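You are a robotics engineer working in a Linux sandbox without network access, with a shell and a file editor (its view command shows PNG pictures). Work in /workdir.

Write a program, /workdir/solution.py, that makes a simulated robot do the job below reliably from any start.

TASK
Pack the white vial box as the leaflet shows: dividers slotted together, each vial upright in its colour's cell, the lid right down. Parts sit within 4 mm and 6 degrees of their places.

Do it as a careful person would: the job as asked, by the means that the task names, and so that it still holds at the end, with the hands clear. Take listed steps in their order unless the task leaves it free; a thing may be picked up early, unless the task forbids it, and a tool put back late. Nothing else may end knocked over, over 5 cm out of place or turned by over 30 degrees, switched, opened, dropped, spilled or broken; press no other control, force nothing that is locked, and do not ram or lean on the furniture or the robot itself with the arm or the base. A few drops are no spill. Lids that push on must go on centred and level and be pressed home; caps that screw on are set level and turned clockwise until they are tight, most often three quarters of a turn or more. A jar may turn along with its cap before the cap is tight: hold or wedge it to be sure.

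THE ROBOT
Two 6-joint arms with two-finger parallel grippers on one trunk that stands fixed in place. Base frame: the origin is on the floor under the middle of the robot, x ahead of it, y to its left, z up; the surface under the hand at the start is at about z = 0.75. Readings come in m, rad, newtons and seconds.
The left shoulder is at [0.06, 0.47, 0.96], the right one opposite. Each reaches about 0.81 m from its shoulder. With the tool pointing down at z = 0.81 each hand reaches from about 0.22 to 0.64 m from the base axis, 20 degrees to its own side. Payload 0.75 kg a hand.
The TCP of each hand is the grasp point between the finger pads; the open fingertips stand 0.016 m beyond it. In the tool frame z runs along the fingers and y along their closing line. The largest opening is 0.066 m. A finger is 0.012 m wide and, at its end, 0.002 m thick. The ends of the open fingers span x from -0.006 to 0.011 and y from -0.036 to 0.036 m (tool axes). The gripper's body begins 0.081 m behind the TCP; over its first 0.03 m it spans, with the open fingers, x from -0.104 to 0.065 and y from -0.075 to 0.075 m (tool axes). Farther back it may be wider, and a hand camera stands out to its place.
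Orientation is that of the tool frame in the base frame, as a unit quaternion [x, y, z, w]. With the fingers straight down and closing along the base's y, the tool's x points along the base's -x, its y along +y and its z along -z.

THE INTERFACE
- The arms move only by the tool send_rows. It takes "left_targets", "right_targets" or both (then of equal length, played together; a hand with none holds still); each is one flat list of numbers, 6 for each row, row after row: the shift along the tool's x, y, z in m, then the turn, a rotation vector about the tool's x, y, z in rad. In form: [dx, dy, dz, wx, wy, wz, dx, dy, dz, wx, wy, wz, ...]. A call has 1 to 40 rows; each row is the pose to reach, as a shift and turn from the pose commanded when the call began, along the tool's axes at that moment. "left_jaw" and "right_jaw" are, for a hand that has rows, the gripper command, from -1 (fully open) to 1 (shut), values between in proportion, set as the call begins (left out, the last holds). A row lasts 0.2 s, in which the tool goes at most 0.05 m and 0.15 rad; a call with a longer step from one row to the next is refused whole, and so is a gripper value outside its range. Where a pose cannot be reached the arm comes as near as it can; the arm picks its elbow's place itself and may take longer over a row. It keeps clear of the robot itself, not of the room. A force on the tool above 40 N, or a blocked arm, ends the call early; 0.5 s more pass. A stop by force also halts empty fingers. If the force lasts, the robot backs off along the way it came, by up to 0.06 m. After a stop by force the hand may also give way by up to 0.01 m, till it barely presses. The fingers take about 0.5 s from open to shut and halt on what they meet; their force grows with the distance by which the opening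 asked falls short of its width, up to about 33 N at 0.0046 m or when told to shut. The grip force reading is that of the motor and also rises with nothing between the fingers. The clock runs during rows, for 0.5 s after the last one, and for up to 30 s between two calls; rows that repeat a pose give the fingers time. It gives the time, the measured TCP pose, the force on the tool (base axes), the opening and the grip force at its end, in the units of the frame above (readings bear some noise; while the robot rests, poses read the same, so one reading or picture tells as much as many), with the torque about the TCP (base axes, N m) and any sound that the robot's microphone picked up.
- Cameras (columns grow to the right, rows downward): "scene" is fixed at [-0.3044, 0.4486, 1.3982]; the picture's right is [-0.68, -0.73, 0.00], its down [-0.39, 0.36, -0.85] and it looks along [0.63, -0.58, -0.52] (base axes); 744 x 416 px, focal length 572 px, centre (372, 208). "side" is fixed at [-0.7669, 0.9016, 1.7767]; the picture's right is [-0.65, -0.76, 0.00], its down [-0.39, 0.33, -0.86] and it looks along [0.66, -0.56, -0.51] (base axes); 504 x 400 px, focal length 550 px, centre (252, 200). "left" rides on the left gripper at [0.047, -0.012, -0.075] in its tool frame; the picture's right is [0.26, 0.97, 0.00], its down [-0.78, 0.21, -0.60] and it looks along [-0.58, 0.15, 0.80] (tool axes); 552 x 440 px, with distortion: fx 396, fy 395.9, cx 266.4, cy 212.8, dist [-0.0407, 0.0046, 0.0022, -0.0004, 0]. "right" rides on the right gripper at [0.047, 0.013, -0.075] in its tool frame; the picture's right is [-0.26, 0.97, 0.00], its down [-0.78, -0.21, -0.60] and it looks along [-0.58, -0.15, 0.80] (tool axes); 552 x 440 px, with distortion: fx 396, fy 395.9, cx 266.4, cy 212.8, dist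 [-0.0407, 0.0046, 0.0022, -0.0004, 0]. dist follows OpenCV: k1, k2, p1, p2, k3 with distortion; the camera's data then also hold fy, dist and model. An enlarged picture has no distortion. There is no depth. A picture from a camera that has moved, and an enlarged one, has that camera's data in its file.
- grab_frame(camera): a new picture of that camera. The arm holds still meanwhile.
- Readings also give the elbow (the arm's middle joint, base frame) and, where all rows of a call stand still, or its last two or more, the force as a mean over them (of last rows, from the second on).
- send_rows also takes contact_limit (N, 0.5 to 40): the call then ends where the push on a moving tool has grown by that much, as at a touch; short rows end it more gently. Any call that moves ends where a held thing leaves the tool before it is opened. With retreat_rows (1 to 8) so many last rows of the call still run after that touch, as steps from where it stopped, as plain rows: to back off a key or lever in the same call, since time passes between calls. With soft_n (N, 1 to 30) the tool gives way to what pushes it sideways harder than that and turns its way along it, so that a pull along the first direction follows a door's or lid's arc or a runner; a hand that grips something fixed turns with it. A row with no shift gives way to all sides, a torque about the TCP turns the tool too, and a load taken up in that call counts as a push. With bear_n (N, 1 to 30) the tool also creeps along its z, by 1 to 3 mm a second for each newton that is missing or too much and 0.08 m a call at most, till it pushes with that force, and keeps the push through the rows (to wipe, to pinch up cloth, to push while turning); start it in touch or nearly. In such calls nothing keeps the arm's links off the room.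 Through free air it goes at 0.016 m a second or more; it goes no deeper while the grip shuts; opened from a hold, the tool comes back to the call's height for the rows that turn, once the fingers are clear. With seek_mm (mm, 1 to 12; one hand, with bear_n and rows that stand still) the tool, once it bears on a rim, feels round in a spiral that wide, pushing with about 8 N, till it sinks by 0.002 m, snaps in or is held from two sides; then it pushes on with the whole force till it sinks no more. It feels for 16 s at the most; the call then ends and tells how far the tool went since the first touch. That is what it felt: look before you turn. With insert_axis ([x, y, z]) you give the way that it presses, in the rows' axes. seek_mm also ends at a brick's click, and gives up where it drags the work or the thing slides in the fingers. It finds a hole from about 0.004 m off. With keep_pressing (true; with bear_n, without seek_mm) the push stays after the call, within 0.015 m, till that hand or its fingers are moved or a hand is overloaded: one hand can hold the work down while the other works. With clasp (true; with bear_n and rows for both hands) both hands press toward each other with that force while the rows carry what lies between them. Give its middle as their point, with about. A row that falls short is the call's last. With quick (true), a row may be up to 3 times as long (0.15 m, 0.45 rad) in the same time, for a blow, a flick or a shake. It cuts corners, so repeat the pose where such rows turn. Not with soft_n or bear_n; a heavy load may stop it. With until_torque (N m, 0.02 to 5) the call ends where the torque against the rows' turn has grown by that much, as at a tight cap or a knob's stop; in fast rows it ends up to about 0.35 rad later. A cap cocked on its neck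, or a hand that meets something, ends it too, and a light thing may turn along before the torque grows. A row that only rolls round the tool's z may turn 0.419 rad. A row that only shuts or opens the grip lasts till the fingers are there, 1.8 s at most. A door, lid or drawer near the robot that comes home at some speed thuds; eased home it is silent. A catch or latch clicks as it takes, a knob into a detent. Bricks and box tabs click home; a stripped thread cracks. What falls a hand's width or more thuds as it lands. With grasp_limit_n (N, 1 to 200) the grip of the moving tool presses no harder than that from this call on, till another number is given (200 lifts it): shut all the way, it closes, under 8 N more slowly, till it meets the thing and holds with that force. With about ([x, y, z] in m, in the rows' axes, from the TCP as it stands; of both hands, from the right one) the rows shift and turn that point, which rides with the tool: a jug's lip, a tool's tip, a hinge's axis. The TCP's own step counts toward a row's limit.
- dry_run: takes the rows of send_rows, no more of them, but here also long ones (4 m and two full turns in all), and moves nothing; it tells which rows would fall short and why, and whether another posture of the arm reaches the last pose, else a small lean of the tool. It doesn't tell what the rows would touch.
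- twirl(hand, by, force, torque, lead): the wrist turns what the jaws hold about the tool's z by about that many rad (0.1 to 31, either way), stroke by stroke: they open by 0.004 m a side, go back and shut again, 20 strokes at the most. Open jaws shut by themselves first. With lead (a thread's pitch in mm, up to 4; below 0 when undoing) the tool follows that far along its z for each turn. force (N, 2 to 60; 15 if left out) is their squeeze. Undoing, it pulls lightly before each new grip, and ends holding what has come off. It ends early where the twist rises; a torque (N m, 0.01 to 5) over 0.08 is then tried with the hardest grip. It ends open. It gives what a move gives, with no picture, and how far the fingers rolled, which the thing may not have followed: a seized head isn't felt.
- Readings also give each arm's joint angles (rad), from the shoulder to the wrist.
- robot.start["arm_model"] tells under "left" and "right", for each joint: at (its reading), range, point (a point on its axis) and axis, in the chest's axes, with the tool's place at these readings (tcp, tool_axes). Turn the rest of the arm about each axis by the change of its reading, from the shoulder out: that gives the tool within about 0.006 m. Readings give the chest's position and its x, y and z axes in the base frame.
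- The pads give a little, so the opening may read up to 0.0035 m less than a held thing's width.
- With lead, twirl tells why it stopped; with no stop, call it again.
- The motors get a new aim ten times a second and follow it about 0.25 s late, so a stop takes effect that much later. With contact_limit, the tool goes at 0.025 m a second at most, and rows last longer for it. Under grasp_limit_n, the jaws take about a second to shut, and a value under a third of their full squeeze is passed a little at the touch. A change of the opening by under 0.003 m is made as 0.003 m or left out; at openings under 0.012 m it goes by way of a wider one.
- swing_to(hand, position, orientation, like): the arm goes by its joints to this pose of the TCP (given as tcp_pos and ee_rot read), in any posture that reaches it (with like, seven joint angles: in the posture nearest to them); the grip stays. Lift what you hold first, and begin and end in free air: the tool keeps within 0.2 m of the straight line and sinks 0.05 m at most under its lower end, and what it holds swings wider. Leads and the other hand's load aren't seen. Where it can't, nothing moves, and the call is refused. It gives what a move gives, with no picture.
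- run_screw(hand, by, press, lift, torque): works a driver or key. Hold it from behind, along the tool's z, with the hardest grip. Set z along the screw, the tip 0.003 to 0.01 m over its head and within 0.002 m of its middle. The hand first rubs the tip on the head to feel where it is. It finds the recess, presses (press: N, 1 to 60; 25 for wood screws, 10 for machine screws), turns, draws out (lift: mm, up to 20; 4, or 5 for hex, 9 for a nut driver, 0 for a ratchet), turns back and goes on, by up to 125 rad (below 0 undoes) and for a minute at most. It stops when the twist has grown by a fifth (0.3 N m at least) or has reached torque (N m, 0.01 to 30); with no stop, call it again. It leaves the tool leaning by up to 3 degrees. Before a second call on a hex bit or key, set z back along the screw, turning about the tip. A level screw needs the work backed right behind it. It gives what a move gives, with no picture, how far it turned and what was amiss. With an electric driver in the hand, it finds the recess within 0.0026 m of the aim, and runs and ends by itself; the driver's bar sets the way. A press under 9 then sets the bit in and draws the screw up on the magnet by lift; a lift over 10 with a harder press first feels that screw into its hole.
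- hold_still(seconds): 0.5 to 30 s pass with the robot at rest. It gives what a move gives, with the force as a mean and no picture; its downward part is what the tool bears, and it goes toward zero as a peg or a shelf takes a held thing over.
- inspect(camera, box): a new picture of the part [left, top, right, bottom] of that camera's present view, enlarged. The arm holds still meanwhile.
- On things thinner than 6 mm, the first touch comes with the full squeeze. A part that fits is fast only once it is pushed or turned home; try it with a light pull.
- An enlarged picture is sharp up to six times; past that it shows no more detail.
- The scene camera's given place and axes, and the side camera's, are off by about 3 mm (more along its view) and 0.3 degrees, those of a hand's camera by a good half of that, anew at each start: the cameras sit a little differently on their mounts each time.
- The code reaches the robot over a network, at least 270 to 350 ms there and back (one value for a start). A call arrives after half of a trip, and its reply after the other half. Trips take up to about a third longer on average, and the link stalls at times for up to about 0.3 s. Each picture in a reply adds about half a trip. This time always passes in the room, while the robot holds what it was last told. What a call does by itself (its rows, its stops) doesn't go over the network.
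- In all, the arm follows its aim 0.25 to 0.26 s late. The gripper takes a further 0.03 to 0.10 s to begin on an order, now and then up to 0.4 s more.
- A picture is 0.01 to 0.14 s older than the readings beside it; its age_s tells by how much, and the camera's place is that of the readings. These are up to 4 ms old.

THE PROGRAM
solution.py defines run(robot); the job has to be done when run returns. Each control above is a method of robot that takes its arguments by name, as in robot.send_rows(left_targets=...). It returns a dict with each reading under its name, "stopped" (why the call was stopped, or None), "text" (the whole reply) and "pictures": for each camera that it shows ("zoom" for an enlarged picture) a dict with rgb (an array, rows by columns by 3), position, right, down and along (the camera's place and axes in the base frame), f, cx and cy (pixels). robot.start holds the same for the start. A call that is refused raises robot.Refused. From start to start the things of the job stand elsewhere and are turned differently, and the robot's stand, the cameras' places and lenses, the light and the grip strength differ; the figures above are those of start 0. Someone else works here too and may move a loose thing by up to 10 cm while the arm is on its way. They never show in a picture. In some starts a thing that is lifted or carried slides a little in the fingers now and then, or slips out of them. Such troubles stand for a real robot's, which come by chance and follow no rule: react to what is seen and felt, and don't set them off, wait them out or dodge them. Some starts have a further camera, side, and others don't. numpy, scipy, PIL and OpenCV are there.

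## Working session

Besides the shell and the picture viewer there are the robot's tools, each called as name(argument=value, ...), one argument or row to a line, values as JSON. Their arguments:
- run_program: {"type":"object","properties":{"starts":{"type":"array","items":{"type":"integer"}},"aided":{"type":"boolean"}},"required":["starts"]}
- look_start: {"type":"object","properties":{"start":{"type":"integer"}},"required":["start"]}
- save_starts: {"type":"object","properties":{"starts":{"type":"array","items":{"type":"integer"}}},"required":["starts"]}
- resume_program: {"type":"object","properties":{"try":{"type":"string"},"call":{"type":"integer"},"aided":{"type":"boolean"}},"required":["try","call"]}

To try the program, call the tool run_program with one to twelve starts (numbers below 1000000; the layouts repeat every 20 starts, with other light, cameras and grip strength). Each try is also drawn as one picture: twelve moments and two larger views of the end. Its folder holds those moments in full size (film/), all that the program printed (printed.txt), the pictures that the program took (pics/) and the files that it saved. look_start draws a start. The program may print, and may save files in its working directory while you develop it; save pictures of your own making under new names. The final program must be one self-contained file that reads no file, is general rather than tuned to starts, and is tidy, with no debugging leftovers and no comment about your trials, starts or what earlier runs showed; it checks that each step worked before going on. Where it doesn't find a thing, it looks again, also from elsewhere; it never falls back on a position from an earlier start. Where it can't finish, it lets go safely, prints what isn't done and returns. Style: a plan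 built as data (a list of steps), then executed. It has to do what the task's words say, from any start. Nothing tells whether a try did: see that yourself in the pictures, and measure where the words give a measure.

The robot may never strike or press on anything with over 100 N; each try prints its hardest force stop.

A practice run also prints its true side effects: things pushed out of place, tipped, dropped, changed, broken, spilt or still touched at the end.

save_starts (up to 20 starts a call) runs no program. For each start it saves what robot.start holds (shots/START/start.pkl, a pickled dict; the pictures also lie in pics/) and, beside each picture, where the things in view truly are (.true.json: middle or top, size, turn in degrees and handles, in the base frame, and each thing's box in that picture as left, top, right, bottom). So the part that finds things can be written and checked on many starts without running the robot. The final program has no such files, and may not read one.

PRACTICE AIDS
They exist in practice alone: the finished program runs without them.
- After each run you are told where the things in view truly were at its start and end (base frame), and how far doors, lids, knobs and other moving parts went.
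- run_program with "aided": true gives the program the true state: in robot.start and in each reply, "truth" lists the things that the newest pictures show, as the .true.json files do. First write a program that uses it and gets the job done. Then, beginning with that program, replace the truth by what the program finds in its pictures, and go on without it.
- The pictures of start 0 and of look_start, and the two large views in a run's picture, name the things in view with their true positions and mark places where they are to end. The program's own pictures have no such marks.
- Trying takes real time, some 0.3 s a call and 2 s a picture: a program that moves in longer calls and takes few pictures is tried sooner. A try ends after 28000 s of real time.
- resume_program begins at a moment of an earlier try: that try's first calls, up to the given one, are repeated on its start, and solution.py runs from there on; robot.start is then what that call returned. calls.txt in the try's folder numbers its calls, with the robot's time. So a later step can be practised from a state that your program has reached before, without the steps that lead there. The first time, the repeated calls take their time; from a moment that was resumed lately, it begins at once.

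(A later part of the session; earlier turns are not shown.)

View /workdir/v/m.png

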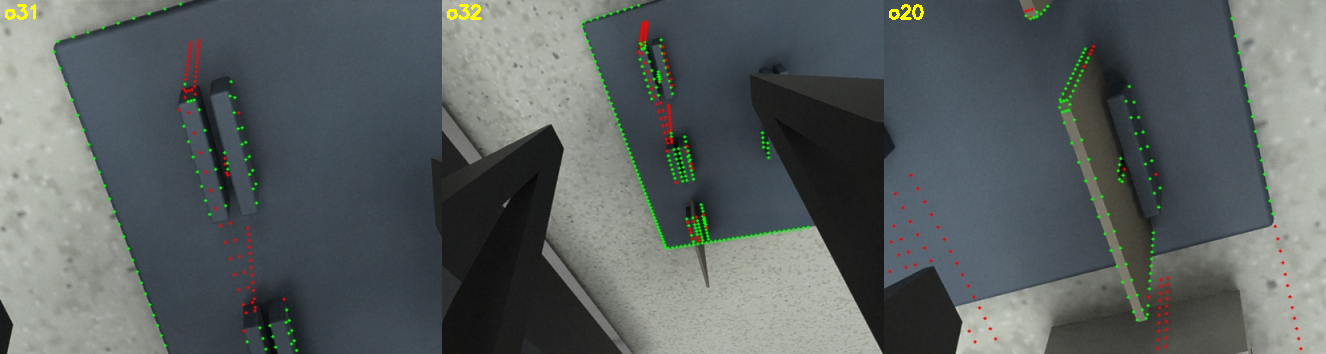

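```bash
cd /workdir && ls && wc -l src/* && cat build.py
```

```text
base.py
boxposes.pkl
build.py
cal1.pkl
cal1.py
cal2.py
cal3.py
dbg.py
dev.py
ed.py
geo2.py
geo3.py
geo_box.py
geofit.py
kin.py
lay.py
mock.py
mont.py
ob.py
par.sh
pics
plan_view.py
rep.py
runs
shots
solution.py
src
start0
t.py
t1.py
t2.py
t3.py
t4.py
t5.py
t6.py
t7.py
t8.py
t9.py
v
x1.py
x2.py
x3.py
x4.py
x5.py
x6.py
x7.py
   90 src/10_geometry.py
  237 src/20_shapes.py
  222 src/30_vision.py
  167 src/35_finding.py
  264 src/40_arm.py
   61 src/45_calibration.py
  243 src/50_bench.py
  284 src/60_handling.py
  269 src/65_steps.py
   46 src/70_plan.py
 1883 total
import glob,sys
s=''.join(open(f).read() for f in sorted(glob.glob('/workdir/src/*.py')))
for extra in sys.argv[1:]: s+='\n\n'+open(extra).read()
open('/workdir/solution.py','w').write(s)
```

```bash
cd /workdir && cat src/10_geometry.py src/20_shapes.py src/30_vision.py
```

```text
import dataclasses
import functools
import itertools

import cv2
import numpy as np
from scipy.linalg import block_diag
from scipy.ndimage import gaussian_filter1d
from scipy.optimize import least_squares
from scipy.spatial import ConvexHull
from scipy.spatial.transform import Rotation

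MM = 0.001
DEG = np.pi / 180
UP = np.array([0.0, 0.0, 1.0])
TABLE = 0.75
OVERHEAD = TABLE + 0.1     # what is this high passes over all the things of the job
CRUISE = TABLE + 0.2       # height of a hand that looks about or waits
TRUNK = 0.2, 0.865         # the hands keep ahead of this x or above this z, off the robot's platform


# ---------------------------------------------------------------- poses (4 x 4 matrices)

def pose(position=(0, 0, 0), axes=np.eye(3)):
    matrix = np.eye(4)
    matrix[:3, :3], matrix[:3, 3] = axes, position
    return matrix


def shift(x=0.0, y=0.0, z=0.0):
    return pose((x, y, z))


def turn(x=0.0, y=0.0, z=0.0):
    return pose(axes=Rotation.from_rotvec((x, y, z)).as_matrix())


def inv(matrix):
    return pose(-matrix[:3, :3].T @ matrix[:3, 3], matrix[:3, :3].T)


def from_step(step):
    return shift(*step[:3]) @ turn(*step[3:])


def to_step(matrix):
    return np.r_[matrix[:3, 3], Rotation.from_matrix(matrix[:3, :3]).as_rotvec()]


def apply(matrix, points):
    return np.asarray(points) @ matrix[:3, :3].T + matrix[:3, 3]


def unit(vectors):
    vectors = np.asarray(vectors, float)
    return vectors / np.maximum(np.linalg.norm(vectors, axis=-1, keepdims=True), 1e-12)


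def square_up(axes):
    left, _, right = np.linalg.svd(axes)
    return left @ right


def heading(matrix):
    return np.arctan2(matrix[1, 0], matrix[0, 0])


def lean(matrix):
    return np.arccos(np.clip(matrix[2, 2], -1, 1))


def levelled(matrix, height=TABLE):
    return shift(*matrix[:2, 3], height) @ turn(z=heading(matrix))


def wrap(angle, period=2 * np.pi):
    return (angle + period / 2) % period - period / 2


def spread(xy=0.0, z=0.0, tilt=0.0, yaw=0.0):
    """Doubt about a pose along and about its own axes, given in mm and degrees."""
    return np.diag(np.r_[np.broadcast_to(xy, 2) * MM, z * MM, np.broadcast_to(tilt, 2) * DEG, yaw * DEG])


def pivoted(doubt, point):
    """The same doubt with its turns about a point, not about the origin."""
    return np.vstack([doubt[:3] + np.cross(point, doubt[3:].T).T, doubt[3:]])


DOWN = pose(axes=np.diag([-1.0, 1.0, -1.0]))


# ---------------------------------------------------------------- shapes of the things

class Shape:
    """Straight edges to look for, and convex solids that hide what lies behind them. Built in mm."""

    def __init__(self):
        self.edges, self.solids, self.vertices = [], [], np.zeros((0, 3))

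    def line(self, start, end, bright=(0, 0, 0), facing=(0, 0, 0)):
        """An edge; bright points to its lighter side, and it counts only as seen from facing."""
        start, end = np.array(start, float) * MM, np.array(end, float) * MM
        count = max(1, round(np.linalg.norm(end - start) / (4 * MM)))
        for k in range(count):
            self.edges.append((start + (end - start) * (k + 0.5) / count, (end - start) * 0.42 / count, bright, facing))

    def frame(self, half_x, half_y, z, outward=0, upward=0, facing=(0, 0, 0)):
        """A level rectangle of edges."""
        for nx, ny in ((1, 0), (-1, 0), (0, 1), (0, -1)):
            middle, along = np.array([nx * half_x, ny * half_y, z]), np.array([ny * half_x, nx * half_y, 0])
            self.line(middle - along, middle + along, (nx * outward, ny * outward, upward), facing)

    def solid(self, corners):
        hull = ConvexHull(np.array(corners, float) * MM)
        self.solids.append(np.unique(hull.equations.round(7), axis=0))
        self.vertices = np.concatenate([self.vertices, hull.points])
        self.span = np.array([self.vertices.min(0), self.vertices.max(0)])
        self.corners = np.array(list(itertools.product(*self.span.T)))

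    def block(self, xs, ys, zs):
        self.solid(list(itertools.product(xs, ys, zs)))

    def table(self):
        return [np.array(column, float) for column in zip(*self.edges)]

    def outline(self, eye=UP):
        """Points on the edges, half the stretch that each stands for, and its lighter side."""
        points, along, bright, facing = self.table
        keep = ((eye - points) * facing).sum(1) >= 0
        return points[keep], along[keep], bright[keep]

    def distance(self, points):
        """About how far the nearest of the points is from the solids; below zero where one is inside."""
        return min((points @ planes[:, :3].T + planes[:, 3]).max(1).min(initial=1) for planes in self.solids)


class Box(Shape):
    """The open box. Its origin is under the middle of its floor, and its label looks along -y."""

    NAME = "box"
    INNER, NECK, OUTER = (53, 26), (55.1, 28.1), (58, 30.9)
    FLOOR, SHOULDER, TOP, HALF = 3.1, 34, 56, OUTER
    FRAMES = ((54, 27, TOP), (*OUTER, 0))

    def __init__(self):
        super().__init__()
        (ix, iy), (nx, ny), (ox, oy), top, bevel = self.INNER, self.NECK, self.OUTER, self.TOP, self.TOP - 2.05
        self.frame(ix, iy, top, outward=1)
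        self.frame(ix + 0.9, iy + 0.9, top)
        self.frame(nx, ny, bevel)
        self.frame(nx, ny, self.SHOULDER, outward=1)
        self.frame(ox, oy, self.SHOULDER)
        self.frame(ox, oy, 0)
        self.frame(ix, iy, self.SHOULDER, upward=-1)
        self.frame(ix, iy, self.FLOOR)
        for a, b in itertools.product((1, -1), repeat=2):
            self.line((a * nx, b * ny, self.SHOULDER), (a * nx, b * ny, bevel))
            self.line((a * ox, b * oy, 0), (a * ox, b * oy, self.SHOULDER))
        for a, z in ((1, 27), (-1, 6.8)):
            wall = ((0, 0), (0, top), (0.9, top), (2.1, bevel), (2.1, 0))
            self.solid([(a * (ix + out), y, height) for y in (-ny, ny) for out, height in wall])
            self.solid([(x, a * (iy + out), height) for x in (-nx, nx) for out, height in wall])
            self.block((a * ix, a * ox), (-oy, oy), (0, self.SHOULDER))
            self.block((-ox, ox), (a * iy, a * oy), (0, self.SHOULDER))
            self.line((a * 40.1, -31, 6.8), (a * 40.1, -31, 27), (a, 0, 0), (0, -1, 0))
            self.line((-40.1, -31, z), (40.1, -31, z), (0, 0, a), (0, -1, 0))


class Divider(Shape):
    """A card that stands on its origin, along x. The long one has slots up, a short one its slot down."""

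    NAME = "divider"
    HEIGHT, HALF_THICK, SLOT = 50, 1.05, 1.4

    def __init__(self, half, slots_up):
        super().__init__()
        self.half = half * MM
        top, thick, slot = self.HEIGHT, self.HALF_THICK, self.SLOT
        rim = [(half, 0), (half, top - 1.5), (half - 1.5, top)]
        for x in slots_up:
            rim += [(x + slot + 2.4, top), (x + slot, top - 3), (x + slot, 24.6),
                    (x - slot, 24.6), (x - slot, top - 3), (x - slot - 2.4, top)]
        rim += [(1.5 - half, top), (-half, top - 1.5), (-half, 0)]
        if not slots_up:
            rim += [(-slot, 0), (-slot, 25.3), (slot, 25.3), (slot, 0)]
        for ((xa, za), (xb, zb)), side in itertools.product(zip(rim, rim[1:] + rim[:1]), (1, -1)):
            upper = min(za, zb) >= top - 3
            self.line((xa, side * thick, za), (xb, side * thick, zb), (0, -side * upper, upper * 0.2))
        for (x, z), end, y in itertools.product((rim[0], *rim[:3]), (1, -1), (-0.6, 0, 0.6)):
            self.line((end * x, y - 0.4, z), (end * x, y + 0.4, z), facing=(end, 0, 0.2 * bool(z)))
        cuts, faces = [half + slot, *(slots_up or [0]), -half - slot], (-thick, thick)
        if slots_up:
            self.block((-half, half), faces, (0, 24.6))
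        else:
            self.block((1.5 - half, half - 1.5), faces, (25.3, top))
        for right, left in zip(cuts, cuts[1:]):
            self.block((left + slot, right - slot), faces, (0, top - 3))
            self.block((left + slot + 2.4, right - slot - 2.4), faces, (0, top))


class Crest(Shape):
    """The top edge alone of a short divider, which is all that shows of it between the vials."""

    def __init__(self):
        super().__init__()
        for y in (-Divider.HALF_THICK, Divider.HALF_THICK):
            self.line((-24, y, Divider.HEIGHT), (24, y, Divider.HEIGHT), (0, -y, 0))


class Holder(Shape):
    """The plate with a pair of rails for each divider: x, y and half the rails' length."""

    NAME = "divider holder"
    SEATS = ((-20, -10, 30), (-66, -75, 15.9), (0, -75, 15.9), (66, -75, 15.9))
    HALF, TOP = (100, 110), 5
    FRAMES = ((*HALF, TOP),)

    def __init__(self):
        super().__init__()
        self.block(*((-half, half) for half in self.HALF), (0, self.TOP - 0.6))
        self.frame(*self.HALF, self.TOP - 0.5, outward=1)
        for (x, y, half), side in itertools.product(self.SEATS, (1, -1)):
            near, far, top = y + side * 1.5, y + side * 6.4, self.TOP + 13.3
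            self.block((x - half, x + half), (near, far), (self.TOP, top))
            for across, z in ((near, top), (far, top), (far, self.TOP)):
                self.line((x - half, across, z), (x + half, across, z))


class Stand(Shape):
    """The block with holes that the vials stand in."""

    NAME = "vial stand"
    HALF, TOP, FLOOR = (100, 60), 22, 4
    FRAMES = ((*HALF, TOP),)
    HOLES = np.array(list(itertools.product((-75, -25, 25, 75), (-32, 32)))) * MM

    def __init__(self):
        super().__init__()
        x, y = self.HALF
        self.block((-x, x), (-y, y), (0, self.TOP))
        self.frame(x, y, self.TOP)
        self.frame(x, y, 0)


class Lid(Shape):
    """The lid, with its origin in the middle of its open side."""

    NAME = "lid"
    HALF, TOP = (58, 30.9), 51.1
    FRAMES = ((*HALF, TOP + 4), (*HALF, 4))

    def __init__(self):
        super().__init__()
        (x, y), top = self.HALF, self.TOP
        self.block((-x, x), (-y, y), (0, top))
        self.frame(x, y, top)
        self.frame(x, y, 0)
        self.frame(44.38, 20.38, top + 0.1, outward=1, facing=UP)
        self.frame(43.62, 19.62, top + 0.1, outward=-1, facing=UP)
        for a, b in itertools.product((1, -1), repeat=2):
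            self.line((a * x, b * y, 0), (a * x, b * y, top))


class Vial(Shape):
    """A vial with its foot at a given pose. Its edges are rings, and its flanks as the eye sees them."""

    NAME = "vial"
    RADIUS, CAP, HEIGHT = 11.2, 10.25, 78
    RINGS = ((4, 78.05, -1), (9.5, 78, 0), (CAP, 77.1, 0), (CAP, 69.5, 0), (RADIUS, 55.8, 0), (RADIUS, 19.5, 0),
             (11, 1.5, 0))
    FLANKS = ((11, (5, 9, 13, 17)), (RADIUS, range(22, 55, 4)), (CAP, (72, 75)))

    def __init__(self, foot):
        super().__init__()
        self.foot = foot
        angles = np.linspace(0, 2 * np.pi, 20, endpoint=False)
        around = np.c_[np.cos(angles), np.sin(angles), 0 * angles]
        for profile in (((11, 1), (11, 60), (8, 66)), ((self.CAP, 69.5), (self.CAP, 77.1), (9.5, 78))):
            self.solid(apply(foot, np.concatenate([around * radius + UP * z for radius, z in profile]) * MM) / MM)
        for (radius, z, bright), out in itertools.product(self.RINGS, around):
            self.edges.append(((out * radius + UP * z) * MM, np.cross(UP, out) * radius * 0.09 * MM, out * bright))

    def outline(self, eye=UP):
        eye, flanks = apply(inv(self.foot), eye), []
        for (radius, heights), side in itertools.product(self.FLANKS, (1, -1)):
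            angle = np.arctan2(eye[1], eye[0]) + side * np.arccos(radius / max(radius, np.hypot(*eye[:2]) / MM))
            flanks += [(np.array([radius * np.cos(angle), radius * np.sin(angle), z]) * MM, UP * 1.5 * MM, 0 * UP)
                       for z in heights]
        points, along, bright = (np.concatenate(parts) for parts in zip(self.table, zip(*flanks)))
        return apply(self.foot, points), along @ self.foot[:3, :3].T, bright @ self.foot[:3, :3].T


class Hand(Shape):
    """The fingers at an opening and the gripper's body, in the tool frame."""

    TIP, PAD = 15.6, 3.4

    def __init__(self, gap):
        super().__init__()
        self.fingers = []
        for side in (1, -1):
            tip, middle, root = (self.section(gap / MM, side, z) for z in (self.TIP, -20, -60))
            self.solid(tip + root)
            self.fingers.append(np.array(tip + root) * MM)
            for _ in range(3):
                self.line(tip[0], tip[1], (0, -side, 0))
            self.line(tip[0], middle[0], (-1, 0, 0))
            self.line(tip[2], middle[2], (0, side, 1))
            self.block((-30, 30), (side * (gap / MM / 2 + 3), side * (gap / MM / 2 + 42)), (-81, -43))
        self.block((-104, 30), (-75, 75), (-150, -81))
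        self.block((30, 70), (-75, 75), (-150, -87))

    @classmethod
    def section(cls, gap, side, z):
        """The corners of a finger's cross-section."""
        up = (cls.TIP - z) / 35
        back, front = -1.45 - 12.3 * up, 8.25 + 7 * up
        inner, outer = side * (gap / 2 + 3.3 * up), side * (gap / 2 + 2.3 + 15.4 * up)
        return [(back, inner, z), (front, inner, z), (front, outer, z), (back, outer, z)]


BOX, HOLDER, STAND, LID, CREST = Box(), Holder(), Stand(), Lid(), Crest()
LONG, SHORT = Divider(52.5, (27, 0, -27)), Divider(25.5, ())
VIAL, LYING = Vial(np.eye(4)), Vial(shift(-Vial.HEIGHT / 2 * MM, 0, Vial.RADIUS * MM) @ turn(y=np.pi / 2))
hand_shape = functools.cache(Hand)


# ---------------------------------------------------------------- fitting shapes to pictures

class Body:
    """A shape at a pose. With a parent, the pose is given in the parent's frame."""

    def __init__(self, shape, place, parent=None, colour=None):
        self.shape, self.place, self.parent, self.colour = shape, place.copy(), parent, colour
        self.home = parent, self.place
        self.hits, self.samples, self.variance = np.zeros(3), np.zeros(3), np.eye(6)

    def world(self):
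        return self.place if self.parent is None else self.parent.world() @ self.place

    def attach(self, parent):
        """From now on it moves with the parent, or with None stands by itself."""
        self.place, self.parent = self.world() if parent is None else inv(parent.world()) @ self.world(), parent

    def corners(self):
        return apply(self.world(), self.shape.corners)

    def middle(self):
        return self.corners().mean(0)

    def outline(self, eye=UP):
        return apply(self.world(), self.shape.outline(apply(inv(self.world()), eye))[0])

    def __str__(self):
        return " ".join(filter(None, ("the", self.colour, self.shape.NAME)))


class View:
    """A picture without distortion, taken by a camera that is mounted on a hand."""

    def __init__(self, picture, hand, mount):
        self.rgb = np.asarray(picture["rgb"])
        self.f, self.centre = picture["f"], np.array([picture["cx"], picture["cy"]]) - 0.5
        self.size = np.array(self.rgb.shape[1::-1])
        self.hand, self.mount = hand, mount
        level = np.median(self.rgb) * 0.15 + 8
        self.tone = np.log(cv2.GaussianBlur(self.rgb.astype(np.float32), (0, 0), 0.6) + np.float32(level))

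    def world(self):
        return self.hand.world() @ self.mount

    def pixels(self, points):
        local = apply(inv(self.world()), points)
        return self.f * local[..., :2] / np.maximum(local[..., 2:], 1e-3) + self.centre

    def inside(self, pixels, margin=0):
        return ((pixels >= margin) & (pixels <= self.size - 1 - margin)).all(-1)

    def on_plane(self, pixels, height):
        camera = self.world()
        rays = np.concatenate([(np.asarray(pixels) - self.centre) / self.f,
                               np.ones(np.shape(pixels)[:-1] + (1,))], -1) @ camera[:3, :3].T
        return camera[:3, 3] + rays * (height - camera[2, 3]) / np.minimum(rays[..., 2:], -1e-3)

    def flatten(self, image, frame, pitch, count):
        """The picture as it would lie on the frame's xy plane, count by count points about its origin."""
        plane = (inv(self.world()) @ frame)[:3, [0, 1, 3]]
        grid = np.array([[pitch, 0, -pitch * (count - 1) / 2], [0, pitch, -pitch * (count - 1) / 2], [0, 0, 1]])
        lens = np.array([[self.f, 0, self.centre[0]], [0, self.f, self.centre[1]], [0, 0, 1]])
        return cv2.warpPerspective(image, lens @ plane @ grid, (count, count),
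                                   flags=cv2.INTER_LINEAR | cv2.WARP_INVERSE_MAP)

    def clear(self):
        """1 where the picture shows the bench, 0 where the fingers are in the way."""
        mask = np.zeros(self.size[::-1], np.uint8)
        mask[2:-2, 2:-2] = 1
        for corners in self.hand.shape.fingers:
            hull = cv2.convexHull(self.pixels(apply(self.hand.world(), corners)).astype(np.int32))
            cv2.fillConvexPoly(mask, hull, 0)
        return cv2.erode(mask, np.ones((7, 7), np.uint8)).astype(np.float32)

    def colour(self):
        """The picture with its colour cast taken out; the bench's bright parts count as white."""
        rgb = cv2.GaussianBlur(self.rgb.astype(np.float32), (0, 0), 0.8)
        low = rgb.min(2)
        return rgb / np.median(rgb[low >= np.percentile(low, 80)], axis=0)

    def sample(self, image, pixels):
        grid = pixels.reshape(len(pixels), -1, 2).astype(np.float32)
        values = cv2.remap(image, grid[..., 0], grid[..., 1], cv2.INTER_LINEAR, borderMode=cv2.BORDER_REPLICATE)
        return values.reshape(pixels.shape[:-1] + image.shape[2:])


def hidden(points, eye, body, margin):
    """Which of the points the body's solids, grown by the margin, hide from the eye."""
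    back = inv(body.world())
    eye, rays = apply(back, eye), (points - eye) @ back[:3, :3].T
    result = np.zeros(len(points), bool)
    for planes in body.shape.solids:
        gap, rate = margin - planes[:, 3] - planes[:, :3] @ eye, rays @ planes[:, :3].T
        cut = gap / np.where(np.abs(rate) < 1e-12, 1e-12, rate)
        enter = np.where(rate < 0, cut, 0).max(1)
        leave = np.where(rate >= 0, cut, 1).min(1)
        result |= enter < np.minimum(leave, 1)
    return result


def chain(body):
    return [] if body is None else [body] + chain(body.parent)


class Probes:
    """Short scans across the edges that one body should show in one view."""

    REACH = 48

    def __init__(self, view, body, hiding, free, doubt, margin):
        camera, place = view.world(), body.world()
        eye = camera[:3, 3]
        points, along, bright = body.shape.outline(apply(inv(place), eye))
        axis = np.abs(along).argmax(1)
        points, along, bright = apply(place, points), along @ place[:3, :3].T, bright @ place[:3, :3].T
        keep = view.inside(view.pixels(points), 4) & (apply(inv(camera), points)[:, 2] > 0.02)
        for other in hiding:
            if keep.any() and other.shape is not None:
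                keep[keep] = ~hidden(points[keep], eye, other, -0.1 * MM if other is body else margin)
        pixels = view.pixels(points)
        stretch = view.pixels(points + along) - pixels
        keep &= np.linalg.norm(stretch, axis=1) > 0.5
        points, bright, pixels, stretch, self.axis = (a[keep] for a in (points, bright, pixels, stretch, axis))
        self.view, self.body, self.pixels, self.count = view, body, pixels, len(points)
        if not self.count:
            return
        self.normal = unit(stretch) @ np.array([[0, 1], [-1, 0]])
        self.weight = np.clip(np.linalg.norm(stretch, axis=1) / 4, 0.2, 1)
        local = apply(inv(camera), points)
        rate = np.c_[self.normal, -(self.normal * local[:, :2]).sum(1) / local[:, 2]] * view.f / local[:, 2:]
        rate = rate @ camera[:3, :3].T
        self.jacobian = np.zeros((self.count, 6 * len(free)))
        for k, item in enumerate(free):
            if item in chain(body):
                axes, origin = item.world()[:3, :3], item.world()[:3, 3]
                self.jacobian[:, 6 * k:6 * k + 6] = np.c_[rate @ axes, np.cross(points - origin, rate) @ axes]
        self.jacobian = self.jacobian @ doubt
        self.range = np.linalg.norm(self.jacobian, axis=1)
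        self.scan(stretch, np.sign((rate * bright).sum(1)))

    def scan(self, stretch, polarity):
        """Marks the steps in tone along each scan, with their strength and exact place."""
        offsets = np.arange(-self.REACH - 2, self.REACH + 3)
        taps = np.linspace(-1, 1, 7)
        grid = (self.pixels[:, None, None] + offsets[None, :, None, None] * self.normal[:, None, None]
                + taps[None, None, :, None] * stretch[:, None, None])
        tone = self.view.sample(self.view.tone, grid)
        slopes = (tone[:, 2:] - tone[:, :-2]) / 2
        slope = slopes.mean(2)
        size = np.sqrt((slope ** 2).mean(2))
        steady = np.clip(size - 0.5 * slopes.mean(3).std(2), 0, None)
        before, middle, after = size[:, :-2], size[:, 1:-1], size[:, 2:]
        peak = (middle > before) & (middle >= after) & self.view.inside(grid[:, 2:-2, 3], 1)
        agrees = polarity[:, None] * slope[:, 1:-1].mean(2) >= 0
        strength = steady[:, 1:-1] ** 2
        self.strength = peak * np.where(agrees, 1, 0.15) * strength / (strength + 0.018 ** 2)
        self.offset = offsets[2:-2] + np.clip((before - after) / (2 * (before - 2 * middle + after) - 1e-9), -0.5, 0.5)


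def search(probes, start, tries):
    """The step, in units of doubt, that lays the scans best on edges, found by climbing from many first guesses."""
    jacobian, strength, offset, weight, reach = (np.concatenate([getattr(p, name) for p in probes])
                                                 for name in ("jacobian", "strength", "offset", "weight", "range"))
    count, width = strength.shape
    rows = np.arange(count)
    steps = np.random.default_rng(0).normal(size=(tries, len(start))) * np.linspace(0, 1.3, tries)[:, None]
    widest = float(np.clip(np.median(reach) * 0.5, 1.5, 8)) if tries > 1 else 1.5
    outer = (jacobian[:, :, None] * jacobian[:, None, :]).reshape(count, -1)
    for blur in np.geomspace(widest, 0.9, 5):
        mass = gaussian_filter1d(strength, blur, axis=1, mode="constant") * blur * 2.5066
        target = gaussian_filter1d(strength * offset, blur, axis=1, mode="constant") * blur * 2.5066 / (mass + 1e-9)
        for _ in range(4):
            at = np.clip(np.rint(steps @ jacobian.T).astype(int) + width // 2, 0, width - 1)
            pull = weight * np.minimum(mass[rows, at], 1) / (blur ** 2 * 4)
            normal = (pull @ outer).reshape(len(steps), len(start), -1) + np.eye(len(start))
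            steps = np.linalg.solve(normal, ((pull * target[rows, at]) @ jacobian - start)[..., None])[..., 0]
    at = np.clip(np.rint(steps @ jacobian.T).astype(int) + width // 2, 0, width - 1)
    hits = np.minimum(mass[rows, at], 1)
    best = np.argmax(hits @ weight - 0.5 * ((steps + start) ** 2).sum(1))
    for probe, own in zip(probes, np.split(hits[best], np.cumsum([probe.count for probe in probes]))):
        probe.hits = own
    return steps[best], np.linalg.inv(normal[best])


def fit(views, doubts, seen=(), hiding=(), tries=48):
    """Moves each body within its doubt so that its edges, and those of the seen bodies, meet the pictures'.

    A doubt is a matrix whose columns are the likely steps along and about the body's own axes."""
    free, seen = list(doubts), list(dict.fromkeys([*doubts, *seen]))
    doubt = block_diag(*doubts.values())
    doubt = doubt[:, doubt.any(0)]
    probes, gone = [], np.zeros(doubt.shape[1])
    for attempts, margin in ((tries, 1.5 * MM), (max(tries // 3, 1), 1.0 * MM), (1, 0.7 * MM)):
        probes = [Probes(view, body, dict.fromkeys([view.hand, *seen, *hiding]), free, doubt, margin)
                  for view in views for body in seen]
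        probes = [probe for probe in probes if probe.count]
        if not probes:
            break
        step, variance = search(probes, gone, attempts)
        gone = gone + step
        for body, own in zip(free, np.split(doubt, len(free))):
            body.place, body.variance = body.place @ from_step(own @ step), own @ variance @ own.T
    for body in seen:
        body.hits, body.samples = np.zeros(3), np.zeros(3)
    for probe in probes:
        probe.body.hits += np.bincount(probe.axis, probe.weight * probe.hits, 3)
        probe.body.samples += np.bincount(probe.axis, probe.weight, 3)
    return probes


def evidence(*bodies):
    """The share of fitted bodies' edges that were found, marked down where few were in view."""
    return sum(body.hits.sum() for body in bodies) / (sum(body.samples.sum() for body in bodies) + 20)


def weakest(body):
    """The same for its edges along x or along y alone, whichever is less."""
    return (body.hits / (body.samples + 4))[:2].min()
```

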